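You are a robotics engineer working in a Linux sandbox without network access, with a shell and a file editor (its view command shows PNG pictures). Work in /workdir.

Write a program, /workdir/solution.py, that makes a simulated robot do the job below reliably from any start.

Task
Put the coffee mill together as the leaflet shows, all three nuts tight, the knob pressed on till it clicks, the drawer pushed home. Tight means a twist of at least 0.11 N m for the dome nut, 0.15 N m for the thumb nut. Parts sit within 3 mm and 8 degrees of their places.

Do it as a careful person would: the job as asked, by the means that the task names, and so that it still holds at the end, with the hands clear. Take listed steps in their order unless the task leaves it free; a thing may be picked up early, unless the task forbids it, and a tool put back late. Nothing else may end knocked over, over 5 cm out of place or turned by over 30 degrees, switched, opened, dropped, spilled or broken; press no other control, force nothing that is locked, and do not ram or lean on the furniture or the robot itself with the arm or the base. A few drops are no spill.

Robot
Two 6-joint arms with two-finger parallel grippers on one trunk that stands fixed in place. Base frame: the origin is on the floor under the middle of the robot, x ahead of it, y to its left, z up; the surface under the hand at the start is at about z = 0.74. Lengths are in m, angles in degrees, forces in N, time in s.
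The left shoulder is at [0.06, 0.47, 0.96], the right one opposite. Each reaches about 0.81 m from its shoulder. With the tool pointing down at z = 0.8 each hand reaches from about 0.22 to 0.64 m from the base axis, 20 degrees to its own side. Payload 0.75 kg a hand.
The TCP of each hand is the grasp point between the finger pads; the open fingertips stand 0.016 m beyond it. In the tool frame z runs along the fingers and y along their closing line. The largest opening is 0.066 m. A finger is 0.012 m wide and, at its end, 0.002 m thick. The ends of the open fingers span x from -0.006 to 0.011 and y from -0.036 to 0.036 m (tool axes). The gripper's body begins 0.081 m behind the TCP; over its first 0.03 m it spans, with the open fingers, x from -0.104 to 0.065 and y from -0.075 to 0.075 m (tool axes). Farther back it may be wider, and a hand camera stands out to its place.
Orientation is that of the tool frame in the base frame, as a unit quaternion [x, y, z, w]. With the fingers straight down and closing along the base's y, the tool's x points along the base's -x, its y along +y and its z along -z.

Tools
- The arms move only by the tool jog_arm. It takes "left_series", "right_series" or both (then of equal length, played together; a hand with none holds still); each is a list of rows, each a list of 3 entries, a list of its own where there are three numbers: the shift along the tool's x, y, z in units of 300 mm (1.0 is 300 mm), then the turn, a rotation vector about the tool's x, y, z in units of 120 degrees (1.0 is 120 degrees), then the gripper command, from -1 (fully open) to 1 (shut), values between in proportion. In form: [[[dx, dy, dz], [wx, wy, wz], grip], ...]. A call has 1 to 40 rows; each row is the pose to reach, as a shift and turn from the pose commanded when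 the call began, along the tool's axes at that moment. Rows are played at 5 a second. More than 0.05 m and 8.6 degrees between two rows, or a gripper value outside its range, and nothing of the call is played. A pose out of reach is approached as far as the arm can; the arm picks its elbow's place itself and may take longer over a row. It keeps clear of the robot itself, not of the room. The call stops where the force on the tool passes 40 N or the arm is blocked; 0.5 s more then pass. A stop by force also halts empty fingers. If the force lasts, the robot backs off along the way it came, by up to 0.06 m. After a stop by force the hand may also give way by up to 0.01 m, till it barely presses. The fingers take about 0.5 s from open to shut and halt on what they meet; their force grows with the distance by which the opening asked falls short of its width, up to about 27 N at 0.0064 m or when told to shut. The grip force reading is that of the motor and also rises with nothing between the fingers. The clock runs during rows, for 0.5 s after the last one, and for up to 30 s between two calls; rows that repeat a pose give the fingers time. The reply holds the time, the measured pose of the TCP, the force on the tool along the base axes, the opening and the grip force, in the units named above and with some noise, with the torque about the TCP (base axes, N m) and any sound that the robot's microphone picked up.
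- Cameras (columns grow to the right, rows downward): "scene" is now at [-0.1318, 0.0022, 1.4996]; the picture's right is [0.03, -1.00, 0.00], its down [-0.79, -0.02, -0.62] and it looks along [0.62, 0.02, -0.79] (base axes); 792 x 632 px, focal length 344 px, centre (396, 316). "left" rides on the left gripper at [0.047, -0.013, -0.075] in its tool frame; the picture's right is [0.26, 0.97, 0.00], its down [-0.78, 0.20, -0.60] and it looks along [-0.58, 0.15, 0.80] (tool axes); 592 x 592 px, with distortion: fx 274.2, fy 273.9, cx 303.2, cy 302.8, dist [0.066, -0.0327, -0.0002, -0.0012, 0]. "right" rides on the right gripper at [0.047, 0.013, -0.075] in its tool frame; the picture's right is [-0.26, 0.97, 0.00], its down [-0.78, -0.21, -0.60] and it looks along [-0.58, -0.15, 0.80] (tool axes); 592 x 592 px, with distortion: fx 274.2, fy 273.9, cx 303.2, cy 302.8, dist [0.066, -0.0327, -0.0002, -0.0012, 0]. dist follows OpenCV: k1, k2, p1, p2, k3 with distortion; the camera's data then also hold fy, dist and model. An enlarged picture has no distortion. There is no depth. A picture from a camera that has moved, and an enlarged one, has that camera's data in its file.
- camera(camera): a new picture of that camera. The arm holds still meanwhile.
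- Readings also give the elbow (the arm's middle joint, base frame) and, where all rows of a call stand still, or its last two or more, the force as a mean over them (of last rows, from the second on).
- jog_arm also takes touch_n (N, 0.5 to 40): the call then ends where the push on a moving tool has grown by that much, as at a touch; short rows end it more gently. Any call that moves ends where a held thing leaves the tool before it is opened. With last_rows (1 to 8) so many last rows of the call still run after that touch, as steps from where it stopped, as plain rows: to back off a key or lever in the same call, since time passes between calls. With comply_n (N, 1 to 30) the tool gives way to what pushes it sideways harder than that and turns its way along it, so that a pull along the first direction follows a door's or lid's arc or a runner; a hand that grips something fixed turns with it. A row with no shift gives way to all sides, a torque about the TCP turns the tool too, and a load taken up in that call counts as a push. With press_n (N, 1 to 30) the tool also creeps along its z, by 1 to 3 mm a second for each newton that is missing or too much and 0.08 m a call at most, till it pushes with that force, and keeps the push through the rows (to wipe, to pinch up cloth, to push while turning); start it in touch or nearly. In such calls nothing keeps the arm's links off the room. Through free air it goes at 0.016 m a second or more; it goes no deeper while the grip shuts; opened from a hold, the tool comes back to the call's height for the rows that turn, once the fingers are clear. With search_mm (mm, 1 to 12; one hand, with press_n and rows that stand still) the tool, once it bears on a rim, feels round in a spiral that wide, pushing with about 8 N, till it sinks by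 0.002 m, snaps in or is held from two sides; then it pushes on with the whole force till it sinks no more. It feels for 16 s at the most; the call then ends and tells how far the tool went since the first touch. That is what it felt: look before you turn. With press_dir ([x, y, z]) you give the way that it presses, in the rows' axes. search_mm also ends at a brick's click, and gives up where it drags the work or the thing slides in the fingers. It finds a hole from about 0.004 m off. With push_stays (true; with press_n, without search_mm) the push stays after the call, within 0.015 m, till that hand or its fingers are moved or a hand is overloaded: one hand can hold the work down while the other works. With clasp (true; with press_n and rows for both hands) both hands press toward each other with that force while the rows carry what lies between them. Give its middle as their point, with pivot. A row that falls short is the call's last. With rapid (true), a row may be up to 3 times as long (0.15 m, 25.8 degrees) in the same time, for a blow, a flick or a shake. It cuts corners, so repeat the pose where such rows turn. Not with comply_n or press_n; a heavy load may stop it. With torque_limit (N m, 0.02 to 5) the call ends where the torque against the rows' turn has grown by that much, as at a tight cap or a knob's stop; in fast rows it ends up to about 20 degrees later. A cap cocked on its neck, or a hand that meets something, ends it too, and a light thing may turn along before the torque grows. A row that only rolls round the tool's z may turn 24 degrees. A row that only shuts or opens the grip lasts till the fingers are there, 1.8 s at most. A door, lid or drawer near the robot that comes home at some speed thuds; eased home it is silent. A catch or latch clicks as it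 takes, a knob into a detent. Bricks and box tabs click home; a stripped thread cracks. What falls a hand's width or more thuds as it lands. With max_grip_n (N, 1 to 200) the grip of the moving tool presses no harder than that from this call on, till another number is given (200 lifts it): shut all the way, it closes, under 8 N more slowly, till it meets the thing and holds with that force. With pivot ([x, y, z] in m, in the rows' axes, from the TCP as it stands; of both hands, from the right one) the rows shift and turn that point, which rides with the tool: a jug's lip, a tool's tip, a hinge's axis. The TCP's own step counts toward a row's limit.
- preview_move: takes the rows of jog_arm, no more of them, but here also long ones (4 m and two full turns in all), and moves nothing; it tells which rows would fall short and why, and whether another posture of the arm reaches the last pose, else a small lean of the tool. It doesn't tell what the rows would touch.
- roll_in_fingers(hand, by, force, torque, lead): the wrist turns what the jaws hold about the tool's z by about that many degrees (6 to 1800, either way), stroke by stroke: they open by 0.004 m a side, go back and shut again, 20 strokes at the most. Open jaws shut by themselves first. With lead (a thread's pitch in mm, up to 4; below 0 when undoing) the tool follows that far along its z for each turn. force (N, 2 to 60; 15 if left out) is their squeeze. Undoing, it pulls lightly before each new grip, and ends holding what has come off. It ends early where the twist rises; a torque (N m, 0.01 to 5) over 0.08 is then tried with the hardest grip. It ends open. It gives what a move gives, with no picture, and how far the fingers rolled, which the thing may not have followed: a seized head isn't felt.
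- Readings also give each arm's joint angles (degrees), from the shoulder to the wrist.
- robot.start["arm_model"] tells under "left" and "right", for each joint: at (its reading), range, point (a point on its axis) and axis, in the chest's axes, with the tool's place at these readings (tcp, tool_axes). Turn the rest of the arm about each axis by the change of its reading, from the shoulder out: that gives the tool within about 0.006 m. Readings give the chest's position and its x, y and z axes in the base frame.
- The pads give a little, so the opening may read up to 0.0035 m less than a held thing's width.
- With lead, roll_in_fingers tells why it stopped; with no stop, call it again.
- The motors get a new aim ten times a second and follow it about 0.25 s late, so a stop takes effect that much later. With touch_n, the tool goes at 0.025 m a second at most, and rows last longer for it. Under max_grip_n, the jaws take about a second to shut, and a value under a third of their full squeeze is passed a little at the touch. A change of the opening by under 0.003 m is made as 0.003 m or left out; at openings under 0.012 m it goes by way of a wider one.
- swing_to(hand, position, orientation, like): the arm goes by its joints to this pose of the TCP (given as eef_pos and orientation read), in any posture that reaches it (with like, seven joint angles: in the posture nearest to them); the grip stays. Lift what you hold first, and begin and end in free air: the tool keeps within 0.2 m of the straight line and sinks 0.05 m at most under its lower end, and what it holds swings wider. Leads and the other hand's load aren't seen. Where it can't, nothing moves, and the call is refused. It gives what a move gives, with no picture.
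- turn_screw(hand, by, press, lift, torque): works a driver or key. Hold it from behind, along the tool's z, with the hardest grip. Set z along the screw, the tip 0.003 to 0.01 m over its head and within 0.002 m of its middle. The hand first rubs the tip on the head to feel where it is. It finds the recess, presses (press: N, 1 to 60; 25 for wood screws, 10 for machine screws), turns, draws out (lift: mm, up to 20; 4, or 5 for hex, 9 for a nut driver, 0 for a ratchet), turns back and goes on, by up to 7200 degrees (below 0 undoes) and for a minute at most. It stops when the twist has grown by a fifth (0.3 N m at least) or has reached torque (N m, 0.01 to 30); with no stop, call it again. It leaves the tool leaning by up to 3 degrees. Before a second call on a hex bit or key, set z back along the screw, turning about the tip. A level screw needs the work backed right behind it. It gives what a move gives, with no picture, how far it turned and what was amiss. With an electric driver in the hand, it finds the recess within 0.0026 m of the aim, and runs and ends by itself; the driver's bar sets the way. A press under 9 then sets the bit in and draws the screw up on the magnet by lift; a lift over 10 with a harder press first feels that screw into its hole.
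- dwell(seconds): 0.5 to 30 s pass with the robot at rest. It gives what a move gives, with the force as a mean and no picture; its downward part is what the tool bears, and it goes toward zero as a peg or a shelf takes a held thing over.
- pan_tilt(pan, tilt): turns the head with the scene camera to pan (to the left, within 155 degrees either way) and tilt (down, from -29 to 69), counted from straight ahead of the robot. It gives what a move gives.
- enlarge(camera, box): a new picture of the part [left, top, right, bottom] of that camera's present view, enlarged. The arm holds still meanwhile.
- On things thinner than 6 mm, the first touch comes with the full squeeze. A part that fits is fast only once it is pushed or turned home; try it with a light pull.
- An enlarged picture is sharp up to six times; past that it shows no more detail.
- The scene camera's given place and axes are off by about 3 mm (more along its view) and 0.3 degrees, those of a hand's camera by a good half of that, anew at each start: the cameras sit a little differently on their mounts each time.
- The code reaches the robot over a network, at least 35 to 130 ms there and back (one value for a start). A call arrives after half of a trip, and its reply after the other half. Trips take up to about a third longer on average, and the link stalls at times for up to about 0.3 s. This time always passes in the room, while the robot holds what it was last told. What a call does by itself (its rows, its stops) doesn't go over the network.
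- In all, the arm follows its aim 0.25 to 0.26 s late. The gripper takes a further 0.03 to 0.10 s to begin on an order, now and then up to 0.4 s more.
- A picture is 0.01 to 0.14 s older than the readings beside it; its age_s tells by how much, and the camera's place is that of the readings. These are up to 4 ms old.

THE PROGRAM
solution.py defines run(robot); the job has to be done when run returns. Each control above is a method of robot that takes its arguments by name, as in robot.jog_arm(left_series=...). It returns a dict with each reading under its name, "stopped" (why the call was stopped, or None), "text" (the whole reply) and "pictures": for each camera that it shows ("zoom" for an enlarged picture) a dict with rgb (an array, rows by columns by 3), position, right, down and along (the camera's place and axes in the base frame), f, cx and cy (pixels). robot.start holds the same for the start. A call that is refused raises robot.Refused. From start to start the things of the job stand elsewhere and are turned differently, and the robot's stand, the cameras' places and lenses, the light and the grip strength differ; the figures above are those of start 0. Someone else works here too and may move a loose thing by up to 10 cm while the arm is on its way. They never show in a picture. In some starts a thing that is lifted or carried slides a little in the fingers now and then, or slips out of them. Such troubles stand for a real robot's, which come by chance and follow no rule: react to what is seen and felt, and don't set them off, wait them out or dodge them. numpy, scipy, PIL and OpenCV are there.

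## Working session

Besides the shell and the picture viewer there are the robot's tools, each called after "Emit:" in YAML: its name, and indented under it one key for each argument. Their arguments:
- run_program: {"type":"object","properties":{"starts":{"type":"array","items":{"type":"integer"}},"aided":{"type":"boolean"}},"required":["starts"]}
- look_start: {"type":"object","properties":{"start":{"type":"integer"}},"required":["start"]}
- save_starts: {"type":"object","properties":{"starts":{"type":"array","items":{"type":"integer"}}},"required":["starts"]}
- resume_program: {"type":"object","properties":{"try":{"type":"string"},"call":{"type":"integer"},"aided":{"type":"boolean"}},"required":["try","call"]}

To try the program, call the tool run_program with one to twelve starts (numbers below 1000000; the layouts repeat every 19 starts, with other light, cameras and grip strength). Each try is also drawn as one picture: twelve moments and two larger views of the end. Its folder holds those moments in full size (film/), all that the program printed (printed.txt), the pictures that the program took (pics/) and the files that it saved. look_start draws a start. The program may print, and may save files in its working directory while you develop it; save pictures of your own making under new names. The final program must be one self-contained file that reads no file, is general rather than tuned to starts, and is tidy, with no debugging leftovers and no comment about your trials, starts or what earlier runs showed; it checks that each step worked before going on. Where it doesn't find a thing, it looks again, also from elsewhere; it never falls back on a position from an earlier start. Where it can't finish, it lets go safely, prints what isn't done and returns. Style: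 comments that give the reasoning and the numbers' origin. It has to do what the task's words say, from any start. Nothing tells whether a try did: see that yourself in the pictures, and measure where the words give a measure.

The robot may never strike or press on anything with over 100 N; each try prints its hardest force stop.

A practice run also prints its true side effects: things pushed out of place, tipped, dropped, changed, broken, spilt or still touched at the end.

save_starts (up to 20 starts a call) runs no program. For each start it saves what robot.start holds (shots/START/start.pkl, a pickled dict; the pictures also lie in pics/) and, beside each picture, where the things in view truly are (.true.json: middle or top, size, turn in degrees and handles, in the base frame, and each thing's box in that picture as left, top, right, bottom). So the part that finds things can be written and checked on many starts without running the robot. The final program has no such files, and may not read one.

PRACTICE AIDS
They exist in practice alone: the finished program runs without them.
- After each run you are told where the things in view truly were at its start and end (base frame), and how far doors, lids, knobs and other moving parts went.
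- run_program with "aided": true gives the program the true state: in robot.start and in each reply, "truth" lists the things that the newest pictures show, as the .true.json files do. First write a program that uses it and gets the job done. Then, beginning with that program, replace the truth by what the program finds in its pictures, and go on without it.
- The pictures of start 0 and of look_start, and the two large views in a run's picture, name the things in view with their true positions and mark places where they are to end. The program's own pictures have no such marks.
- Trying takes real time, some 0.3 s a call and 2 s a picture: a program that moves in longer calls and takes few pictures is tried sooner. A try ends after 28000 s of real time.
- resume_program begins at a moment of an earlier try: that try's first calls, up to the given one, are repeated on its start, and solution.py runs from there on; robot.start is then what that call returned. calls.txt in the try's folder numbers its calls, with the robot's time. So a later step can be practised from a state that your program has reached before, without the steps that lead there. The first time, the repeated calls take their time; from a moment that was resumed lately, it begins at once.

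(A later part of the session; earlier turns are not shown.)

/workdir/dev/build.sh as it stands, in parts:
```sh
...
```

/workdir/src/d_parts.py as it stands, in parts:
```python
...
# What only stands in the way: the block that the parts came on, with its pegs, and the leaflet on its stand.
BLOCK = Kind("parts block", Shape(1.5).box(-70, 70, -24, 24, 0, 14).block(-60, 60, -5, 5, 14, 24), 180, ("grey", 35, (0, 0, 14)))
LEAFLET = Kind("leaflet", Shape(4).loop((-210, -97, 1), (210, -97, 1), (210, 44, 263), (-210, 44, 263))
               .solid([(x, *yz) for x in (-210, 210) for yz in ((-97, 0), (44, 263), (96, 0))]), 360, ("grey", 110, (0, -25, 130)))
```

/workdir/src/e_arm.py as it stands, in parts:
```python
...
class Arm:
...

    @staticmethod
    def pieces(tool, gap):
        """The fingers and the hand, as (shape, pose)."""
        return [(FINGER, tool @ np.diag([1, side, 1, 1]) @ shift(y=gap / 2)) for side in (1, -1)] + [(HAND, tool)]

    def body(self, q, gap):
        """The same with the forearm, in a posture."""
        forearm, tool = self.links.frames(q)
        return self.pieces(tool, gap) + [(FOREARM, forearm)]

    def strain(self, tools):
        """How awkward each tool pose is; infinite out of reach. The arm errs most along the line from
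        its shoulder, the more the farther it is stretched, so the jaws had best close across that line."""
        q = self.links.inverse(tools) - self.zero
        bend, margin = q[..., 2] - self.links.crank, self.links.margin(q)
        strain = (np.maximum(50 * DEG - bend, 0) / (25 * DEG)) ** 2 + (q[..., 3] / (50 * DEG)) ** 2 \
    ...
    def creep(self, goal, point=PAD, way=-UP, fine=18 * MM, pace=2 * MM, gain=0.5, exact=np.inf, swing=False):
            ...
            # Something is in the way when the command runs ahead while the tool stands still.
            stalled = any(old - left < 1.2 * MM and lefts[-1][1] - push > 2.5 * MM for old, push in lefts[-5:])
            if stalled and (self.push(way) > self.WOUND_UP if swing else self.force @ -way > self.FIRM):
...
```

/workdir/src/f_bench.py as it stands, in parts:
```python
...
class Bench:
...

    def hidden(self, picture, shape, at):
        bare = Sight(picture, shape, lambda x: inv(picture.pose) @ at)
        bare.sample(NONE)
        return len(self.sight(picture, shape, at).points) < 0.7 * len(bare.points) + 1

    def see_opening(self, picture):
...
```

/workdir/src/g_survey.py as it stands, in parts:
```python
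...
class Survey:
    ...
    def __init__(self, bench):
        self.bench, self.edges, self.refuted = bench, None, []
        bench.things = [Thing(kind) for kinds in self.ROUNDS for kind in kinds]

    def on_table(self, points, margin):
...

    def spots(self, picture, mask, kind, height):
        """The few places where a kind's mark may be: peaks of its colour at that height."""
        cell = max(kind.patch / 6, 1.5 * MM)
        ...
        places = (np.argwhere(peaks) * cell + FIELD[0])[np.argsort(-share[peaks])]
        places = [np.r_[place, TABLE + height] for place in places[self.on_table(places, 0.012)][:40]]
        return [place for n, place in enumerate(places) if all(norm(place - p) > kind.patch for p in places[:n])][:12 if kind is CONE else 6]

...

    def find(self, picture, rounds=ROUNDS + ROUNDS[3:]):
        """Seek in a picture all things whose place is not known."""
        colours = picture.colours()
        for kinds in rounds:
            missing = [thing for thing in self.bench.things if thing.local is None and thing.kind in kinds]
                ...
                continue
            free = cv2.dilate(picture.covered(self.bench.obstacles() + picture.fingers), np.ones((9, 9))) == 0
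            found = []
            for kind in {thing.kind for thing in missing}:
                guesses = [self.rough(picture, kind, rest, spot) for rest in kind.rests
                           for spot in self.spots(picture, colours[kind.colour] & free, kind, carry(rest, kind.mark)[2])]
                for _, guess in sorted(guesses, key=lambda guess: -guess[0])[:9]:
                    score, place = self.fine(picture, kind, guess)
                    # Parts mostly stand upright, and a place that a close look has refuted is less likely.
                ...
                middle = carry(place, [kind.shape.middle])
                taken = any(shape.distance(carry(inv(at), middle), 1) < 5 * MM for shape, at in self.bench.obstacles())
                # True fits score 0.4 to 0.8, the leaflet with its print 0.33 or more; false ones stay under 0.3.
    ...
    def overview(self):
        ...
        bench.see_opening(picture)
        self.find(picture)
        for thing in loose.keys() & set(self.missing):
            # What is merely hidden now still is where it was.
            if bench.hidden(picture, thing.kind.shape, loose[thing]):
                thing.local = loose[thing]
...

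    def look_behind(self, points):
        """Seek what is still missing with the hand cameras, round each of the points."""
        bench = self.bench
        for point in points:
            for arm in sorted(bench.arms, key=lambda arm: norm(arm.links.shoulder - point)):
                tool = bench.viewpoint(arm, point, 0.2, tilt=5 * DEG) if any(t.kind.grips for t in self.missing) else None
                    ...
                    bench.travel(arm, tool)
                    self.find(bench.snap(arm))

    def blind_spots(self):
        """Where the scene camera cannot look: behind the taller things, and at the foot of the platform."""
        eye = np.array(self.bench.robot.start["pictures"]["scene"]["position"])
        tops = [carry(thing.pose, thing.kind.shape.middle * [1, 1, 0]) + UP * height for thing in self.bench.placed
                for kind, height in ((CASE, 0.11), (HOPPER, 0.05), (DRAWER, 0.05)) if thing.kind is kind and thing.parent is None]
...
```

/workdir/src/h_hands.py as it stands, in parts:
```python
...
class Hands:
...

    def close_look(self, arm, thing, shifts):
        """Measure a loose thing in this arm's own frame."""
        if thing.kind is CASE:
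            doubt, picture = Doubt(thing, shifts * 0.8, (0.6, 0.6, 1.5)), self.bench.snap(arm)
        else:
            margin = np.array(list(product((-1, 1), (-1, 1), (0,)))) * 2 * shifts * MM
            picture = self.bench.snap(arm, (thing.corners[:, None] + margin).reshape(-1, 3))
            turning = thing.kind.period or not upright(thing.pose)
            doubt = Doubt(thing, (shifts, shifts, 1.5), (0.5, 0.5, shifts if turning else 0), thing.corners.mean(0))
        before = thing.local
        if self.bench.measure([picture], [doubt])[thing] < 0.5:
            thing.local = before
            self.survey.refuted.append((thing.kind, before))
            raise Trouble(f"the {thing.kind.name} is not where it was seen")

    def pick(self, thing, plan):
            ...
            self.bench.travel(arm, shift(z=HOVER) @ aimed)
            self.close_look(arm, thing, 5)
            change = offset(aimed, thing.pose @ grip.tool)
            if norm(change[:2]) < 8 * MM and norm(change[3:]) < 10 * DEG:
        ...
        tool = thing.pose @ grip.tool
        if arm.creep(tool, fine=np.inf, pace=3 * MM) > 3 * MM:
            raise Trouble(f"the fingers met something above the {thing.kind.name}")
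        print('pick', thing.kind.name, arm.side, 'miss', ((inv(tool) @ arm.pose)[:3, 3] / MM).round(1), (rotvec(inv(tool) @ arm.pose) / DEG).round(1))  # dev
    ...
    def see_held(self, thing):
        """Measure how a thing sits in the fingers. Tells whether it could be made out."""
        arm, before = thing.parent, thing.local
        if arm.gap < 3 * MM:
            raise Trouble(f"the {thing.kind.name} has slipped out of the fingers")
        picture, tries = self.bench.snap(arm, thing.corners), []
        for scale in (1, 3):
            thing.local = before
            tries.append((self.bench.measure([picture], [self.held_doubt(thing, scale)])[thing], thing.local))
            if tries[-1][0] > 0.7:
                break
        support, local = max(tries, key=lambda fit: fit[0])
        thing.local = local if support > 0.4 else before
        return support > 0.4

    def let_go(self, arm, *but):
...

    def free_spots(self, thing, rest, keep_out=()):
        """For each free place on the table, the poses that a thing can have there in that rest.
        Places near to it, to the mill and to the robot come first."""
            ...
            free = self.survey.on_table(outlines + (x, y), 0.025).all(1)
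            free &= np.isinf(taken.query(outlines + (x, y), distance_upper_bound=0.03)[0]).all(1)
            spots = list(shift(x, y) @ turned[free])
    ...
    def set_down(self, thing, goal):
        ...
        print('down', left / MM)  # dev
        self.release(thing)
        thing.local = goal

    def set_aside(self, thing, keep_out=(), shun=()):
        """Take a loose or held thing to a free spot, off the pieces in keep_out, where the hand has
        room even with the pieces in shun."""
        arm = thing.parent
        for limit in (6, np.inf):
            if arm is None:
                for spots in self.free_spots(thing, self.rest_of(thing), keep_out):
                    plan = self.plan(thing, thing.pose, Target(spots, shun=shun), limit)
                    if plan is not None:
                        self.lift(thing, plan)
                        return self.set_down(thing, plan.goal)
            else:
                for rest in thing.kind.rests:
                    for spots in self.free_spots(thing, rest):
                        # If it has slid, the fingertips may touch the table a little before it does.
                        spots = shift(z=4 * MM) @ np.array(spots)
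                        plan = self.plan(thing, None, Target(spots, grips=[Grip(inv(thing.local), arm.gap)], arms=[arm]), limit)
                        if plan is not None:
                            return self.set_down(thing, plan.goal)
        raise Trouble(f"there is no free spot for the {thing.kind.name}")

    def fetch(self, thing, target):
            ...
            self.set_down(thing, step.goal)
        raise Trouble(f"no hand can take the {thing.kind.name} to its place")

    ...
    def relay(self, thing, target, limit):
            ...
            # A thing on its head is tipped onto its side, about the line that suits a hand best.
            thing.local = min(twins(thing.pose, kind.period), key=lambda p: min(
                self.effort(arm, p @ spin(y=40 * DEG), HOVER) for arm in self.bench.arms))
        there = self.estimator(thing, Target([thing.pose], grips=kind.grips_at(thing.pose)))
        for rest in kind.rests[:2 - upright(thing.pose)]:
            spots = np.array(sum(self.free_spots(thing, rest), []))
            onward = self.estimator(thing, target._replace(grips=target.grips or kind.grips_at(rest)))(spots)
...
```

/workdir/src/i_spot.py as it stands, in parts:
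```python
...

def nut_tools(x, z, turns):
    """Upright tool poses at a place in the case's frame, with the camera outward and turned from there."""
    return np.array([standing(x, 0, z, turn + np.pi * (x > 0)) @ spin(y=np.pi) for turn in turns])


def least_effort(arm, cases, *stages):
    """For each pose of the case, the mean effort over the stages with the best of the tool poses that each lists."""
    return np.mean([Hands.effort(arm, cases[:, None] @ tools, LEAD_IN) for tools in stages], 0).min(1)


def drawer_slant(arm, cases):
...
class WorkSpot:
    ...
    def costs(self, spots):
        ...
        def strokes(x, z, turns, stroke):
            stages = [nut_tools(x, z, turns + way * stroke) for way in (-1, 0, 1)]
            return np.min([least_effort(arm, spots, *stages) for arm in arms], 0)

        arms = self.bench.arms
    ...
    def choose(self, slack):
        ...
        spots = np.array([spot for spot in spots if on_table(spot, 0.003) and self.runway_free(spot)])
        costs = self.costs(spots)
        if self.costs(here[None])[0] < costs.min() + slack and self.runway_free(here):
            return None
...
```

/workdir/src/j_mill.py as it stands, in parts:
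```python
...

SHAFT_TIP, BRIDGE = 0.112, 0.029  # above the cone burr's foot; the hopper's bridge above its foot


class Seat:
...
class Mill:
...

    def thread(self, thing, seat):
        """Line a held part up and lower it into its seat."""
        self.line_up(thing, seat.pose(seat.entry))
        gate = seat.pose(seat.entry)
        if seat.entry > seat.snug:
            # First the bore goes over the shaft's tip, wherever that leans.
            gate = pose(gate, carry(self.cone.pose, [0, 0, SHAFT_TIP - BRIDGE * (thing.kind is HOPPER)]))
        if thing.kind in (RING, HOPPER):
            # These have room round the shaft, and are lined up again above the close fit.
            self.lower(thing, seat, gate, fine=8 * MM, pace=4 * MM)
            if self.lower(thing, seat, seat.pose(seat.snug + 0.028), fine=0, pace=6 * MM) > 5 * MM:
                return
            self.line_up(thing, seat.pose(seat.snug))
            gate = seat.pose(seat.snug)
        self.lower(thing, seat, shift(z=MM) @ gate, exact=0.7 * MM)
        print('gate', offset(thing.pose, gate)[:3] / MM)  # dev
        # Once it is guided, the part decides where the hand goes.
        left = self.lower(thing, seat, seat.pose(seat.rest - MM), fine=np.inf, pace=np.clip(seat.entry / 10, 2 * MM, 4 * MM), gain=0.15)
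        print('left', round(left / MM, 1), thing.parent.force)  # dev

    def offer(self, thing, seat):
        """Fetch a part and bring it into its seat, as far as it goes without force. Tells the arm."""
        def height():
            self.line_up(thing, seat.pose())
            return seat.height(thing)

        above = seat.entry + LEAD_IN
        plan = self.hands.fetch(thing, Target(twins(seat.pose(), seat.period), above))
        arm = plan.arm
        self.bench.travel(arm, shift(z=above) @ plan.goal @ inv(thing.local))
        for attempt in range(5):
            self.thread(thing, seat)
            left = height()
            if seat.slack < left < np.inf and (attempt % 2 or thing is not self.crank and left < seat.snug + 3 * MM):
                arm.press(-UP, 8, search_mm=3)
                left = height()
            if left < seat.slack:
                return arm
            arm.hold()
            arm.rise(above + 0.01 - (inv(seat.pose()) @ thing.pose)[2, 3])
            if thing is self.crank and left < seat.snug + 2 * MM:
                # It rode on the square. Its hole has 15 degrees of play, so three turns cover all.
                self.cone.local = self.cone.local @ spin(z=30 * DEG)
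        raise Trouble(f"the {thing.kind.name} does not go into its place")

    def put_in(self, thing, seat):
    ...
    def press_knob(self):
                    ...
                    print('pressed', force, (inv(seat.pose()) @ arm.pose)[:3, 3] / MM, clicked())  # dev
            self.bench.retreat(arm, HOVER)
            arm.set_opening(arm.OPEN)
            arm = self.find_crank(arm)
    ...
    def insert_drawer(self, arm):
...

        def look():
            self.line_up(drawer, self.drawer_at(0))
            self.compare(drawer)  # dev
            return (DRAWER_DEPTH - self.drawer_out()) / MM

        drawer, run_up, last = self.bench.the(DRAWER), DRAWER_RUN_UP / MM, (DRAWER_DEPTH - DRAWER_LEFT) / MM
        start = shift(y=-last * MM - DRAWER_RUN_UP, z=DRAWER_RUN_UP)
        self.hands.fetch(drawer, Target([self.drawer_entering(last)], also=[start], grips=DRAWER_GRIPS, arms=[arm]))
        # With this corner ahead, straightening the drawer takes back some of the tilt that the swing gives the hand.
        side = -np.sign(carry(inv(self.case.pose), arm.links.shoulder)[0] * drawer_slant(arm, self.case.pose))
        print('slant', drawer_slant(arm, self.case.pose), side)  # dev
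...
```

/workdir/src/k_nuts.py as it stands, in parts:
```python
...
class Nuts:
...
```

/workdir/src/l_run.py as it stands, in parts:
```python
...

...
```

```bash
cd /workdir; cat > /tmp/k.py <<'E'
import sys,re; sys.path.insert(0,'/workdir/dev')
from rf import *
from builtins import print
for run,ns in (('040_start10',(102,106,107)),):
  for n in ns:
    b,pics,doubts,d=load(run,n); applied(doubts)
    T={t['name']:t for t in d['truth']}
    print(n,[(k,t['centre'],t['yaw'],t['tilt'],t['foot_top_z']) for k,t in T.items() if k in('mill crank','crank knob','mill case','dome nut')])
    for k in (CASE,CRANK,KNOB,DOME_NUT):
        t=b.the(k); print('   ',k.name,carry(t.pose,k.shape.middle)/MM,round(yaw_of(t.pose)/DEG,1),t.pose[:3,2]/DEG*[1,1,0])
    print('   pin tip',carry(b.the(CRANK).pose,[.072,0,.025])/MM,'knob foot',b.the(KNOB).pose[:3,3]/MM,'cam',pics[0].pose[:3,3]/MM)
E
python /tmp/k.py; grep -n "knob" runs/035_start8/log.txt runs/035_start3/log.txt| grep -v "fit\|rated" | cut -c1-160; grep -A22 "^plan knob" runs/035_start8/log.txt | grep -v creep | cut -c1-200 | head; awk '/^plan knob/{p=1} p' runs/035_start8/log.txt | grep -v "creep\|rated" | cut -c1-200 | sed -n 6,30p
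```

```text
102 [('mill case', [0.381, -0.025, 0.786], 141.0, 0, [0.74, 0.833]), ('mill crank', [0.352, -0.002, 0.904], 143.0, 1, [0.891, 0.918]), ('dome nut', [0.38, -0.023, 0.912], -121.0, 1, [0.903, 0.92]), ('crank knob', [0.357, -0.271, 0.753], 96.0, 81, [0.737, 0.77])]
    case [383.8 -24.4 786.1] 140.3 [-0.4  0.5  0. ]
    crank [354.1   0.8 902.3] 140.1 [-5.3  4.1  0. ]
    knob [ 358.7 -270.8  753.3] -82.6 [  7.3 -56.3   0. ]
    dome nut [382.3 -22.2 912.4] 93.8 [-0.9  1.   0. ]
   pin tip [325.4  24.7 911.3] knob foot [ 356.5 -254.1  750.9] cam [334.6 -24.8 997.3]
106 [('mill case', [0.381, -0.025, 0.786], 141.0, 0, [0.74, 0.833]), ('mill crank', [0.352, -0.002, 0.904], 143.0, 1, [0.891, 0.918]), ('dome nut', [0.38, -0.023, 0.912], -121.0, 1, [0.903, 0.92]), ('crank knob', [0.323, 0.021, 0.959], -110.0, 7, [0.94, 0.978])]
    case [383.3 -25.1 785.6] 140.1 [-0.3  0.5  0. ]
    crank [354.3   0.4 902.9] 139.1 [-4.1  3.7  0. ]
    knob [326.1  22.4 958.5] 80.0 [-5.2  4.4  0. ]
    dome nut [381.9 -23.  912. ] 92.8 [-0.9  0.9  0. ]
   pin tip [326.2  24.8 912.6] knob foot [327.7  21.1 941.6] cam [ 293.6  -54.3 1005.2]
107 [('mill case', [0.381, -0.025, 0.786], 141.0, 0, [0.74, 0.833]), ('mill crank', [0.352, 0.0, 0.904], 141.0, 2, [0.89, 0.918]), ('dome nut', [0.38, -0.023, 0.912], -123.0, 2, [0.903, 0.92]), ('crank knob', [0.323, 0.027, 0.932], -110.0, 5, [0.914, 0.951])]
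    case [384.1 -25.  785.5] 140.3 [-0.5  0.3  0. ]
    crank [354.6   0.5 903.4] 138.0 [-3.8  2.9  0. ]
    knob [326.3  28.1 932.1] 80.3 [-3.8  3.   0. ]
    dome nut [381.5 -23.2 911.9] 91.7 [-1.5  0.8  0. ]
   pin tip [327.1  25.2 913.6] knob foot [327.5  27.2 915.2] cam [294.6 -49.8 977.1]
runs/035_start8/log.txt:917:plan knob right 3.72 tilt 42 40
runs/035_start8/log.txt:929:pick knob right miss [0.4 1.5 0.4] [-0.3  0.2 -0.2]
runs/035_start8/log.txt:956:height knob [-0.1  0.5  2.5] 0.1 0
runs/035_start8/log.txt:962:  TRUE knob [ 72.3 -23.2 161. ] yaw 111 tilt 2 | mine [ 72.5 -22.9 164.7] -92 | case [366. -20.] 148.0
runs/035_start8/log.txt:963:height knob [ 0.4 -0.1  3.1] 0.8 0
runs/035_start8/log.txt:964:Trouble: the knob is not pressed on.
runs/035_start8/log.txt:979:  File "solution.py", line 1978, in press_knob
runs/035_start3/log.txt:34:slide left [360.  30. 740.] 135.0 ['knob', 'ring burr']
runs/035_start3/log.txt:47:pick knob right miss [-0.   0.4  1. ] [-0.  -0.1  0.1]
runs/035_start3/log.txt:1092:plan knob right 5.47 tilt 22 60
runs/035_start3/log.txt:1105:pick knob right miss [ 1.5 -1.7  0.8] [ 0.4  0.1 -0.4]
runs/035_start3/log.txt:1135:height knob [-0.5  0.1  2.2] 1.5 0
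runs/035_start3/log.txt:1152:  TRUE knob [ 69.5 -29.4 161. ] yaw 167 tilt 2 | mine [ 74.5  -1.4 162.2] -3 | case [358.  -2.] 119.0
runs/035_start3/log.txt:1153:Trouble: the knob is not to be seen in its place.
runs/035_start3/log.txt:1162:Trouble: the knob is not to be seen.
runs/035_start3/log.txt:1171:Trouble: the knob is not to be seen.
runs/035_start3/log.txt:1180:Trouble: the knob is not to be seen.
runs/035_start3/log.txt:1189:Trouble: the knob is not to be seen.
runs/035_start3/log.txt:1198:Trouble: the knob is not to be seen.
runs/035_start3/log.txt:1199:Not done: the knob pressed on, the drawer pushed home.
plan knob right 3.72 tilt 42 40
 fit 133 call 859 t 1342.4: knob [-3.  3.5 -1.2] [0.8 0.3 0.6] | knob:0.88(399)
 fit 134 call 862 t 1345.2: knob [-0. -0.2 0.3] [ 0.2 0.1 -0. ] | knob:0.87(399)
pick knob right miss [0.4 1.5 0.4] [-0.3  0.2 -0.2]
gap 0.0264 0.027800000000000002
 fit 135 call 870 t 1352.8: knob [ 2.3 -0.1 0.2] [ 0.3 0.2 -0.1] | knob:0.86(384)
 fit 136 call 873 t 1358.1: case [ 0.3 -0.7 0.6] [ 0.  0.1 -0.2]; cone burr [ 0. -0. 0.] [ 0. -0.  0.6]; crank [ 0. -0.2 0.2] [1.6 0.4 0. ]; knob [-0.  0. -0.2] [ 0.2 -0.6 -0.1] | case:1.00(25)/0.00(3
 fit 135 call 870 t 1352.8: knob [ 2.3 -0.1 0.2] [ 0.3 0.2 -0.1] | knob:0.86(384)
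 fit 136 call 873 t 1358.1: case [ 0.3 -0.7 0.6] [ 0.  0.1 -0.2]; cone burr [ 0. -0. 0.] [ 0. -0.  0.6]; crank [ 0. -0.2 0.2] [1.6 0.4 0. ]; knob [-0.  0. -0.2] [ 0.2 -0.6 -0.1] | case:1.00(25)/0.00(3
gate [-0.2  0.6  1. ]
left 2.8 [0.8 2.4 8.4]
 fit 137 call 893 t 1376.1: case [ 1.1 0.4 -0.3] [-0.3 -0.2 -0.4]; cone burr [0. 0. 0.1] [-0.4 0.5 -0.7]; crank [-0.1 0.3 0. ] [1.1 0.1 0. ]; knob [0.1 0. 0.1] [-0.2 0.4 0.1] | case:0.99(78)/1.00(60) 
height knob [-0.1  0.5  2.5] 0.1 0
pressed 15 [-1.4 -0.7 35.7] False
pressed 22 [-2.4 -7.9 34.8] False
pressed 30 [ -4.1 -15.6  33.6] False
 fit 138 call 906 t 1399.5: case [-2.3 -0.6 -3.4] [-0.4 0.6 0.8]; cone burr [-0. -0. 0.] [ 0.1 -0.1 -1.7]; crank [ 0. -0. 0.] [-0.1 0.1 0. ]; knob [0.1 0.4 4.2] [2. 2. 0.] | case:0.88(299)/0.00(0) kno
 fit 139 call 908 t 1399.5: case [-0.3 -0.1 1.5] [-0.4 0.2 -0.5]; cone burr [ 0. -0.  0.1] [ 0.2  0.2 -14.2]; crank [0.1 0.1 0. ] [ 0.2 -0.  0. ]; knob [ 0.4 -0.1 0.9] [-0.2 -0.8 0. ] | case:0.88(301)
  TRUE knob [ 72.3 -23.2 161. ] yaw 111 tilt 2 | mine [ 72.5 -22.9 164.7] -92 | case [366. -20.] 148.0
height knob [ 0.4 -0.1  3.1] 0.8 0
Trouble: the knob is not pressed on.
  opening -1 45 0.31 59
Traceback (most recent call last):
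  File "solution.py", line 2486, in run
    JOB[0].run(globals().get('FIRST', 0))
    ~~~~~~~~~~^^^^^^^^^^^^^^^^^^^^^^^^^^^
  File "solution.py", line 2328, in run
    while steps and self.attempt(steps[0][1]):
                    ~~~~~~~~~~~~^^^^^^^^^^^^^
  File "solution.py", line 2315, in attempt
    step()
    ~~~~^^
```

```bash
cd /workdir; cat > dev/st.py <<'E'
"""offline job from a state pkl + the things of a fit pkl:  from st import *; job=state('040_start18','s07',99)"""
import sys; sys.argv=sys.argv[:1]+[a for a in sys.argv[1:] if a=='-v']
src=open('/workdir/dev/p1.py').read().split("if __name__")[0]; exec(src)
OUT=[]
def state(run,name,fit=None):
    r=Fake(0); job=load_state(base64.b64encode(zlib.compress(open(f'/workdir/runs/{run}/state_{name}.pkl','rb').read())),r); r.bench=b=job.bench
    job.mill=Mill(job.hands); job.nuts=Nuts(job.mill)
    if fit:
        d=pickle.load(open(f'/workdir/runs/{run}/fit{fit:03d}.pkl','rb')); old=b.things; b.things=[]
        for k,l,p in d['things']: t=next(t for t in old if t.kind.name==k and t not in b.things); t.local=l; b.things.append(t)
        for t,(_,_,p) in zip(b.things,d['things']): t.parent=None if p is None else b.things[p] if isinstance(p,int) else b.arms[p=='right']
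        for i,axes,spread,pivot,x in d['doubts']: b.things[i].local=nudged(b.things[i].local,x@axes,pivot)
        for a,(s,P,g) in zip(b.arms,d['arms']):
            q=a.links.inverse(P); a.joints=q-a.zero; a.settle(a.links.forward(a.joints)); a.command=a.read.copy(); a.gap=g
            if any(t.parent is a for t in b.things): r.width[s]=g; r.open[s]=a.opening=0
    return job
E
cat > /tmp/k.py <<'E'
import sys; sys.path.insert(0,'/workdir/dev')
from st import *
job=state('040_start18','s07',99); b=job.bench; t=b.the(BUSH); a=t.parent
say(t.local[:3,3]/MM, lean_of(t.local)/DEG, 'tips in bush frame', carry(inv(t.local),TIPS)/MM, carry(inv(t.local),FINGER.corners)[:,2].min()/MM)
for rest in BUSH.rests:
    n=0
    for spots in job.hands.free_spots(t,rest):
        spots=shift(z=4*MM)@np.array(spots); tools=spots@inv(t.local); e=Hands.effort(a,tools,HOVER); i=e.argmin()
        if np.isfinite(e[i]) and n<3: n+=1; say(spots[i][:3,3],e[i],b.clearance(a,a.links.inverse(tools[i]),a.gap+.008,b.obstacles(t),.01))
E
python /tmp/k.py
```

```text
[ 1.9 -0.5 13.3] 174.31054844605504 tips in bush frame [ 0.3  0.6 -2.7] -3.4590629436412437
[ 0.4 -0.   0.7] 0.021060922971843372 (np.float64(-0.00027644538715787537), np.float64(-0.0012300831532221779))
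[ 0.4 -0.   0.7] 0.026388564034195244 (np.float64(-0.00027644538715820843), np.float64(-0.005179547133345466))
[0.4 0.3 0.7] 0.12071893700379696 (np.float64(-0.00027644538715831946), np.float64(0.004872078885620225))
```

```bash
cd /workdir; grep "rated knob" runs/040_start10/log.txt; cat > /tmp/k.py <<'E'
import sys; sys.path.insert(0,'/workdir/dev')
from st import *
for r in range(3):
    job=state('040_start10','s12'); b=job.bench; t=b.the(KNOB); t.local=standing(.313,-.117,TABLE,1.)@KNOB.rests[r]
    job.mill.seats[CRANK][0].assume(job.mill.crank,0); OUT.clear(); t0=time.time()
    try: job.mill.press_knob()
    except Trouble as e: say(e)
    say(r,OUT,time.time()-t0)
E
python /tmp/k.py; python dev/m.py 2>/dev/null; python - <<'E'
from PIL import Image
im=Image.open('/workdir/runs/040_start10/film/11_1484s.png'); print(im.size)
E
```

```text
  rated knob 0.46 [ 355.2 -256.1] 82 -83
  rated knob 0.33 [ 332.1 -126.6] 82 152
  rated knob 0.33 [ 332.  -126.6] 82 152
0 ['knob:r0.4/10'] 0.9646108150482178
1 ['knob:r1.7/18', 'knob:r2.5/40'] 11.269927978515625
no hand can take the knob to its place
2 [] 6.11199951171875
(640, 400)
```

View /workdir/runs/040_start10/film/11_1484s.png

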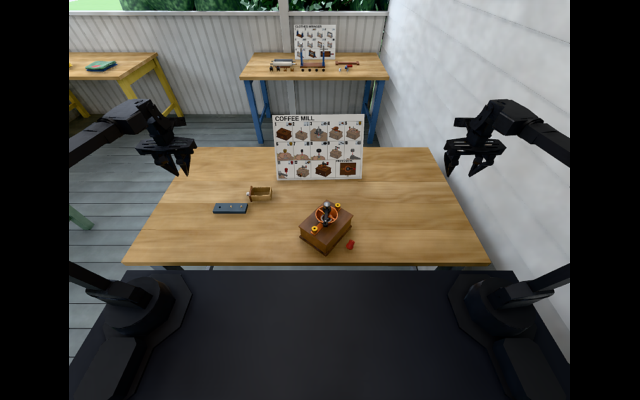

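```bash
cd /workdir; cp -r src dev/old/src_ctx7; cat dev/ed.py; cat > /tmp/e.py <<'E'
import sys; sys.path.insert(0,'/workdir/dev')
from ed import sub
# ---- parts
sub('d_parts','''BLOCK = Kind("parts block", Shape(1.5).box(-70, 70, -24, 24, 0, 14).block(-60, 60, -5, 5, 14, 24), 180, ("grey", 35, (0, 0, 14)))''',
'''BLOCK = Kind("parts block", Shape(1.5).box(-70, 70, -24, 24, 0, 15).block(-58, 58, -4, 4, 15, 24), 180, ("grey", 35, (0, 0, 15)))''')
sub('d_parts','''(96, 0))]), 360, ("grey", 110, (0, -25, 130)))''','''(96, 0))]), 360, ("grey", 110, (0, -25, 130)))
TOPS = {BLOCK: 0.016, CASE: 0.08}  # the heights of the flat tops on which a small part may stand instead of the table''')
# ---- arm
sub('e_arm','in lefts[-5:])','in lefts[-7:])')
# ---- survey
sub('g_survey','''    def spots(self, picture, mask, kind, height):
        """The few places where a kind's mark may be: peaks of its colour at that height."""''','''    @staticmethod
    def on_top(top, points):
        return (np.abs(carry(inv(top.pose), points)[..., :2]) < top.kind.shape.high[:2] + 2 * MM).all(-1)

    def perches(self, thing):
        """Where else a thing may be that was taken to be on the table: on a top, in the same line of sight."""
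        sight = self.eye - carry(thing.pose, thing.kind.mark)
        for top in self.bench.placed:
            rise = TABLE + TOPS.get(top.kind, 0) - thing.corners[:, 2].min()
            place = shift(*sight * rise / sight[2]) @ thing.pose
            if top is not thing and rise > 8 * MM and self.on_top(top, carry(place, thing.kind.shape.middle)):
                yield place

    def spots(self, picture, mask, kind, height, top):
        """The few places where a kind's mark may be: peaks of a mask at that height."""''')
sub('g_survey','''        places = [np.r_[place, TABLE + height] for place in places[self.on_table(places, 0.012)][:40]]
''','''        places = np.c_[places, np.full(len(places), TABLE + height)]
        places = places[self.on_top(top, places) if top else self.on_table(places, 0.012)]
        if kind.grips:
            # The parts are within the arms' reach.
            places = places[np.any([np.linalg.norm(places - arm.links.shoulder, axis=1) < 0.83 for arm in self.bench.arms], 0)]
        places = places[:40]
''')
sub('g_survey','''    def find(self, picture, rounds=ROUNDS + ROUNDS[3:]):
        """Seek in a picture all things whose place is not known."""
        colours = picture.colours()
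''','''    def find(self, picture, rounds=ROUNDS + ROUNDS[3:], top=None, former=()):
        """Seek in a picture all things whose place is not known: on the table, or on a top. former lists
        the kinds and poses of things that have been seen before."""
        colours, floor = picture.colours(), TOPS[top.kind] if top else 0
''')
sub('g_survey','''            free = cv2.dilate(picture.covered(self.bench.obstacles() + picture.fingers), np.ones((9, 9))) == 0
            found = []
            for kind in {thing.kind for thing in missing}:
                guesses = [self.rough(picture, kind, rest, spot) for rest in kind.rests
                           for spot in self.spots(picture, colours[kind.colour] & free, kind, carry(rest, kind.mark)[2])]
                for _, guess in sorted(guesses, key=lambda guess: -guess[0])[:9]:
''','''            free, found = cv2.dilate(picture.covered(others() + picture.fingers), np.ones((9, 9))) == 0, []
            if top:
                # A top is plain, so whatever differs from it is a candidate.
                free &= picture.covered([top.piece]) > 0
                colours = dict.fromkeys(colours, np.abs(picture.rgb - np.median(picture.rgb[free], 0)).sum(2) > 50)
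            for kind in {thing.kind for thing in missing}:
                guesses = [self.rough(picture, kind, rest, spot) for rest in kind.rests for spot in self.spots(
                    picture, colours[kind.colour] & free, kind, floor + carry(rest, kind.mark)[2], top)]
                guesses += [(np.inf, at) for sort, at in former if sort is kind]
                for _, guess in sorted(guesses, key=lambda guess: -guess[0])[:10]:
''')
sub('g_survey','''        colours, floor = picture.colours(), TOPS[top.kind] if top else 0
''','''        def others():
            return [thing.piece for thing in self.bench.placed if thing is not top]

        colours, floor = picture.colours(), TOPS[top.kind] if top else 0
''')
sub('g_survey','''< 5 * MM for shape, at in self.bench.obstacles())''','''< 4 * MM for shape, at in others())''')
sub('g_survey','''        self.find(picture)
        for thing in loose.keys()''','''        self.find(picture, former=[(thing.kind, inv(bench.scene_error) @ at) for thing, at in loose.items()])
        for thing in loose.keys()''')
sub('g_survey','''    def look_behind(self, points):
        """Seek what is still missing with the hand cameras, round each of the points."""
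        bench = self.bench
        for point in points:
''','''    def look_closer(self):
        """Seek what is still missing with the hand cameras: in the blind spots, then on the tops."""
        bench = self.bench
        tops = [(top.pose[:3, 3] + UP * TOPS[top.kind], top) for top in bench.placed if top.kind in TOPS]
        for point, top in [(point, None) for point in self.blind_spots()] + tops:
''')
sub('g_survey','''self.find(bench.snap(arm))''','''self.find(bench.snap(arm), top=top)''')
sub('g_survey','''        eye = np.array(self.bench.robot.start["pictures"]["scene"]["position"])
''','''        eye = self.eye
''')
sub('g_survey','''        self.bench, self.edges, self.refuted = bench, None, []
''','''        self.bench, self.edges, self.refuted = bench, None, []
        self.eye = np.array(bench.robot.start["pictures"]["scene"]["position"])
''')
sub('l_run','''        self.bench.calibrate()
        self.survey.look_behind(self.survey.blind_spots())''','''        self.bench.calibrate()
        self.survey.look_closer()''')
sub('l_run','''        self.survey.look_behind(self.survey.blind_spots())''','''        self.survey.look_closer()''')
# ---- hands
sub('h_hands','''    def close_look(self, arm, thing, shifts):
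        """Measure a loose thing in this arm's own frame."""
        if thing.kind is CASE:
            doubt, picture = Doubt(thing, shifts * 0.8, (0.6, 0.6, 1.5)), self.bench.snap(arm)
        else:
            margin = np.array(list(product((-1, 1), (-1, 1), (0,)))) * 2 * shifts * MM
            picture = self.bench.snap(arm, (thing.corners[:, None] + margin).reshape(-1, 3))
            turning = thing.kind.period or not upright(thing.pose)
            doubt = Doubt(thing, (shifts, shifts, 1.5), (0.5, 0.5, shifts if turning else 0), thing.corners.mean(0))
        before = thing.local
        if self.bench.measure([picture], [doubt])[thing] < 0.5:
            thing.local = before
            self.survey.refuted.append((thing.kind, before))
            raise Trouble(f"the {thing.kind.name} is not where it was seen")
''','''    def close_look(self, arm, thing, shifts, rivals=()):
        """Measure a loose thing in this arm's own frame. rivals are other poses that it may have."""
        def doubt():
            if kind is CASE:
                return Doubt(thing, shifts * 0.8, (0.6, 0.6, 1.5))
            turning = kind.period or not upright(thing.pose)
            return Doubt(thing, (shifts, shifts, 1.5), (0.5, 0.5, shifts if turning else 0), thing.corners.mean(0))

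        kind, guesses, fits = thing.kind, [thing.local, *rivals], []
        points = np.vstack([carry(shift(*side) @ guess, kind.shape.corners) for guess in guesses
                            for side in product((-2 * shifts * MM, 2 * shifts * MM), repeat=2)])
        picture = self.bench.snap(arm, None if kind is CASE else points)
        for thing.local in guesses:
            support = self.bench.measure([picture], [doubt()])[thing]
            # The few edges of a guess that is mostly hidden prove little.
            fits.append((support * min(self.bench.shown(picture, kind.shape, thing.pose, thing) / 0.4, 1), thing.local))
        support, thing.local = max(fits, key=lambda fit: fit[0])
        if support < 0.5:
            thing.local = guesses[0]
            self.survey.refuted.append((kind, guesses[0]))
            raise Trouble(f"the {kind.name} is not where it was seen")
''')
sub('f_bench','''    def hidden(self, picture, shape, at):
        bare = Sight(picture, shape, lambda x: inv(picture.pose) @ at)
        bare.sample(NONE)
        return len(self.sight(picture, shape, at).points) < 0.7 * len(bare.points) + 1
''','''    def shown(self, picture, shape, at, *but):
        """The share of a shape's edges in a picture that nothing else hides."""
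        bare, screened = Sight(picture, shape, lambda x: inv(picture.pose) @ at), self.sight(picture, shape, at, but)
        for sight in (bare, screened):
            sight.sample(NONE, 10 ** 4)
        return len(screened.points) / (len(bare.points) + 1)
''')
sub('g_survey','''if bench.hidden(picture, thing.kind.shape, loose[thing]):''','''if bench.shown(picture, thing.kind.shape, loose[thing]) < 0.7:''')
sub('h_hands','''            self.close_look(arm, thing, 5)
            change''','''            self.close_look(arm, thing, 5, self.survey.perches(thing))
            change''')
sub('h_hands','''pace=3 * MM) > 3 * MM:
            raise Trouble(f"the fingers met something above the {thing.kind.name}")''','''pace=3 * MM) > 5 * MM:
            raise Trouble(f"the fingers met something above the {thing.kind.name}")''')
sub('h_hands','''        picture, tries = self.bench.snap(arm, thing.corners), []
        for scale in (1, 3):
            thing.local = before
            tries.append((self.bench.measure([picture], [self.held_doubt(thing, scale)])[thing], thing.local))
            if tries[-1][0] > 0.7:
                break
        support, local = max(tries, key=lambda fit: fit[0])
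        thing.local = local if support > 0.4 else before
        return support > 0.4
''','''        # If it is not as it was taken, it may have slid, or swung about the closing line.
        swung = [nudged(before, np.array([0, 0, 0, 0, angle * DEG, 0]), PAD) for angle in range(-80, 81, 20)]
        for guesses, scale, enough in (([before], 1, 0.7), ([before], 3, 0.6), (swung, 3, 0.45)):
            picture = self.bench.snap(arm, np.vstack([carry(arm.pose @ guess, thing.kind.shape.corners) for guess in guesses]))
            for thing.local in guesses:
                fits.append((self.bench.measure([picture], [self.held_doubt(thing, scale)])[thing] - 0.05 * (guesses is swung), thing.local))
            support, thing.local = max(fits, key=lambda fit: fit[0])
            if support > enough:
                return True
        thing.local = before
        return False
''')
sub('h_hands','''        arm, before = thing.parent, thing.local
        if arm.gap < 3 * MM:''','''        arm, before, fits = thing.parent, thing.local, []
        if arm.gap < 3 * MM:''')
sub('h_hands','''    def free_spots(self, thing, rest, keep_out=()):
        """For each free place on the table, the poses that a thing can have there in that rest.''','''    def free_spots(self, thing, rest, keep_out=(), margin=0.03):
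        """For each place on the table that is free by a margin, the poses that a thing can have there in that rest.''')
sub('h_hands','''distance_upper_bound=0.03)''','''distance_upper_bound=margin)''')
sub('h_hands','''        self.release(thing)
        thing.local = goal
''','''        self.release(thing)
        thing.local = shift(z=TABLE - carry(goal, thing.kind.shape.corners)[:, 2].min()) @ goal
''')
sub('h_hands','''        """Take a loose or held thing to a free spot, off the pieces in keep_out, where the hand has
        room even with the pieces in shun."""
        arm = thing.parent
        for limit in (6, np.inf):
            if arm is None:
                for spots in self.free_spots(thing, self.rest_of(thing), keep_out):
                    plan = self.plan(thing, thing.pose, Target(spots, shun=shun), limit)
                    if plan is not None:
                        self.lift(thing, plan)
                        return self.set_down(thing, plan.goal)
            else:
                for rest in thing.kind.rests:
                    for spots in self.free_spots(thing, rest):
                        # If it has slid, the fingertips may touch the table a little before it does.
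                        spots = shift(z=4 * MM) @ np.array(spots)
                        plan = self.plan(thing, None, Target(spots, grips=[Grip(inv(thing.local), arm.gap)], arms=[arm]), limit)
                        if plan is not None:
                            return self.set_down(thing, plan.goal)
        raise Trouble(f"there is no free spot for the {thing.kind.name}")
''','''        """Take a loose thing to a free spot, off the pieces in keep_out, where the hand has room even
        with the pieces in shun."""
        for limit in (6, np.inf):
            for spots in self.free_spots(thing, self.rest_of(thing), keep_out):
                plan = self.plan(thing, thing.pose, Target(spots, shun=shun), limit)
                if plan is not None:
                    self.lift(thing, plan)
                    return self.set_down(thing, plan.goal)
        raise Trouble(f"there is no free spot for the {thing.kind.name}")

    def put_back(self, thing):
        """Set a held thing down on the table: if possible well clear of everything and the right way up,
        at worst as it hangs in the fingers."""
        arm, grips = thing.parent, [Grip(inv(thing.local), thing.parent.gap)]
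        for limit, margin, rest in product((6, np.inf), (0.07, 0.03), [*thing.kind.rests, pose(thing.pose)]):
            # If it has slid, the fingertips may reach the table before it does.
            lowest = min(carry(rest @ at, shape.corners)[:, 2].min() for shape, at in [
                (thing.kind.shape, np.eye(4)), *arm.pieces(grips[0].tool, arm.OPEN)[:2]])
            for spots in self.free_spots(thing, shift(z=2 * MM - lowest) @ rest, margin=margin):
                plan = self.plan(thing, None, Target(spots, grips=grips, arms=[arm]), limit)
                if plan is not None:
                    return self.set_down(thing, plan.goal)
        raise Trouble(f"there is no free spot for the {thing.kind.name}")
''')
sub('l_run','''                self.bench.retreat(arm, HOVER)
                self.hands.set_aside(thing)''','''                self.bench.retreat(arm)
                self.hands.see_held(thing)
                self.hands.put_back(thing)''')
sub('h_hands','''        raise Trouble(f"no hand can take the {thing.kind.name} to its place")''','''        self.survey.refuted.append((thing.kind, thing.pose))
        raise Trouble(f"no hand can take the {thing.kind.name} to its place")''')
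sub('h_hands','''            thing.local = min(twins(thing.pose, kind.period), key=lambda p: min(
                self.effort(arm, p @ spin(y=40 * DEG), HOVER) for arm in self.bench.arms))
''','''            leaning = [grip for grip in kind.lying_grips if abs(lean_of(grip.tool) - 40 * DEG) < DEG]
            plan = self.plan(thing, None, Target(twins(thing.pose, kind.period), grips=leaning))
            thing.local = plan.goal if plan else thing.local
''')
sub('h_hands','''        for rest in kind.rests[:2 - upright(thing.pose)]:
''','''        for rest in (rest for rest in kind.rests if lean_of(rest) < lean_of(thing.pose) + 30 * DEG):
''')
# ---- spot
sub('i_spot','''def nut_tools(x, z, turns):
    """Upright tool poses at a place in the case's frame, with the camera outward and turned from there."""
    return np.array([standing(x, 0, z, turn + np.pi * (x > 0)) @ spin(y=np.pi) for turn in turns])
''','''def nut_tools(x, z, turns):
    """Upright tool poses at a place in the case's frame, with the camera outward and turned from there."""
    return np.array([standing(x, 0, z, turn + np.pi * (x > 0)) @ spin(y=np.pi) for turn in turns])


def stroke_effort(arm, tools, stroke):
    """The mean effort of strokes to both sides of each tool pose. The last joint cannot go on past its end."""
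    effort = np.mean([Hands.effort(arm, tools @ spin(z=way * stroke), LEAD_IN) for way in (-1, 0, 1)], 0)
    return np.where(np.abs(arm.links.inverse(tools)[..., 5]) + stroke < np.pi, effort, np.inf)
''')
sub('i_spot','''            stages = [nut_tools(x, z, turns + way * stroke) for way in (-1, 0, 1)]
            return np.min([least_effort(arm, spots, *stages) for arm in arms], 0)
''','''            return np.min([stroke_effort(arm, spots[:, None] @ nut_tools(x, z, turns), stroke) for arm in arms], (0, 2))
''')
sub('i_spot','''        costs = self.costs(spots)
        if self.costs''','''        # The case will miss its spot by about 5 mm and 4 degrees.
        costs = np.mean([self.costs(shift(y=aside * MM) @ spots @ spin(z=turn * DEG)) for aside, turn in product((-5, 5), (-4, 4))], 0)
        if self.costs''')
sub('k_nuts','''        tools = np.array([[pose(self.mill.case.pose @ spin(z=azimuth + turn) @ spin(y=np.pi), place)
                           for turn in (-stroke, 0, stroke)] for azimuth in azimuths])
        ways = [(effort, arm, azimuth) for arm in self.bench.arms
                for effort, azimuth in zip(self.hands.effort(arm, tools, LEAD_IN).mean(1), azimuths) if effort < np.inf]''',
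'''        tools = np.array([pose(self.mill.case.pose @ spin(z=azimuth) @ spin(y=np.pi), place) for azimuth in azimuths])
        ways = [(effort, arm, azimuth) for arm in self.bench.arms
                for effort, azimuth in zip(stroke_effort(arm, tools, stroke), azimuths) if effort < np.inf]''')
sub('k_nuts','''        hand.tighten(2 * DOME_STROKE)
''','''        hand.tighten(2 * DOME_STROKE)
        # The nut has drawn the crank level.
        self.mill.seats[CRANK][0].assume(crank, 0)
''')
# ---- mill
sub('j_mill','''    def thread(self, thing, seat):
        """Line a held part up and lower it into its seat."""
        self.line_up(thing, seat.pose(seat.entry))
        gate = seat.pose(seat.entry)
        if seat.entry > seat.snug:
            # First the bore goes over the shaft's tip, wherever that leans.
            gate = pose(gate, carry(self.cone.pose, [0, 0, SHAFT_TIP - BRIDGE * (thing.kind is HOPPER)]))
        if thing.kind in (RING, HOPPER):
            # These have room round the shaft, and are lined up again above the close fit.
            self.lower(thing, seat, gate, fine=8 * MM, pace=4 * MM)
            if self.lower(thing, seat, seat.pose(seat.snug + 0.028), fine=0, pace=6 * MM) > 5 * MM:
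                return
            self.line_up(thing, seat.pose(seat.snug))
            gate = seat.pose(seat.snug)
        self.lower(thing, seat, shift(z=MM) @ gate, exact=0.7 * MM)
        print('gate', offset(thing.pose, gate)[:3] / MM)  # dev
        # Once it is guided, the part decides where the hand goes.
        left = self.lower(thing, seat, seat.pose(seat.rest - MM), fine=np.inf, pace=np.clip(seat.entry / 10, 2 * MM, 4 * MM), gain=0.15)
        print('left', round(left / MM, 1), thing.parent.force)  # dev
''','''    def approach(self, thing, seat):
        """Line a held part up and lower it to just above its close fit. Tells whether it got there."""
        self.line_up(thing, seat.pose(seat.entry))
        if seat.entry > seat.snug + NEAR:
            # First the bore goes over the shaft's tip, wherever that leans.
            tip = pose(seat.pose(), carry(self.cone.pose, [0, 0, SHAFT_TIP - BRIDGE * (thing.kind is HOPPER)]))
            self.lower(thing, seat, tip, fine=12 * MM, pace=3 * MM, exact=1.2 * MM)
            if thing.kind is BUSH:
                # Its bore is narrow, so it follows the shaft past the shoulders of the square.
                self.lower(thing, seat, pose(tip, carry(self.cone.pose, [0, 0, 0.088])), fine=np.inf, pace=3 * MM, gain=0.3)
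        return self.lower(thing, seat, seat.pose(seat.snug + NEAR), fine=10 * MM, pace=3 * MM) < 5 * MM

    def thread(self, thing, seat, aside):
        """Lower a held part into the close fit, aiming that far aside along the camera's view, in which
        direction the pictures are least sure."""
        aside = shift(*aside * unit((thing.pose[:3, 3] - (thing.parent.pose @ thing.parent.mount)[:3, 3]) * [1, 1, 0]))
        self.lower(thing, seat, aside @ seat.pose(seat.snug + 2 * MM), exact=0.7 * MM)
        print('gate', offset(thing.pose, aside @ seat.pose(seat.snug))[:3] / MM)  # dev
        # Once it is guided, the part decides where the hand goes.
        left = self.lower(thing, seat, aside @ seat.pose(seat.rest - MM), fine=np.inf, pace=max(seat.snug / 10, 2 * MM), gain=0.2)
        print('left', round(left / MM, 1), thing.parent.force)  # dev
''')
sub('j_mill','''        def height():
            self.line_up(thing, seat.pose())
            return seat.height(thing)

        above = seat.entry + LEAD_IN
        plan = self.hands.fetch(thing, Target(twins(seat.pose(), seat.period), above))
        arm = plan.arm
        self.bench.travel(arm, shift(z=above) @ plan.goal @ inv(thing.local))
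        for attempt in range(5):
            self.thread(thing, seat)
            left = height()
            if seat.slack < left < np.inf and (attempt % 2 or thing is not self.crank and left < seat.snug + 3 * MM):
                arm.press(-UP, 8, search_mm=3)
                left = height()
            if left < seat.slack:
                return arm
            arm.hold()
            arm.rise(above + 0.01 - (inv(seat.pose()) @ thing.pose)[2, 3])
            if thing is self.crank and left < seat.snug + 2 * MM:
                # It rode on the square. Its hole has 15 degrees of play, so three turns cover all.
                self.cone.local = self.cone.local @ spin(z=30 * DEG)
        raise Trouble(f"the {thing.kind.name} does not go into its place")
''','''        def look():
            self.line_up(thing, seat.pose())
            seat.height(thing)  # dev
            x, y, z = (inv(seat.pose()) @ thing.pose)[:3, 3]
            return np.hypot(x, y), z

        above = seat.entry + LEAD_IN
        plan = self.hands.fetch(thing, Target(twins(seat.pose(), seat.period), above))
        arm, near = plan.arm, False
        self.bench.travel(arm, shift(z=above) @ plan.goal @ inv(thing.local))
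        for attempt, aside in enumerate(np.array([0, 0, 1, -1, 0, 1.5, -1.5]) * MM):
            if not near and self.approach(thing, seat):
                near = look()[1] > seat.snug
            if near:
                self.thread(thing, seat, aside)
            miss, height = look()
            # A part that sticks in the chamfer is helped by feeling round. The knob would swing the crank away.
            if seat.slack < height < seat.snug + 2 * MM and miss < 1.5 * MM and attempt and thing.kind not in (CRANK, KNOB):
                arm.press(-UP, 8, search_mm=2)
                miss, height = look()
            if seat.height(thing) < seat.slack:
                return arm
            # Measured at the rim, the miss is known best, so the next try goes by that look.
            near = height < seat.snug + 5 * MM and miss < 5 * MM
            arm.hold()
            arm.rise(0.028 if near else above + 0.01 - height)
            if thing is self.crank and near and attempt and miss < 1.5 * MM:
                # It rides on the square. Its hole has 15 degrees of play, so three turns cover all.
                self.cone.local = self.cone.local @ spin(z=30 * DEG)
        raise Trouble(f"the {thing.kind.name} does not go into its place")
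''')
sub('j_mill','''the hopper's bridge above its foot
''','''the hopper's bridge above its foot
NEAR = 0.015  # from this far above a close fit, the descent can still mend what a look has shown
''')
E
python /tmp/e.py && bash dev/build.sh
```

```text
def sub(f,a,b):
    f='/workdir/src/'+f+('' if f.endswith('.py') else '.py') if '/' not in f else f
    s=open(f).read(); assert s.count(a)==1,(f,s.count(a),a); open(f,'w').write(s.replace(a,b))
```

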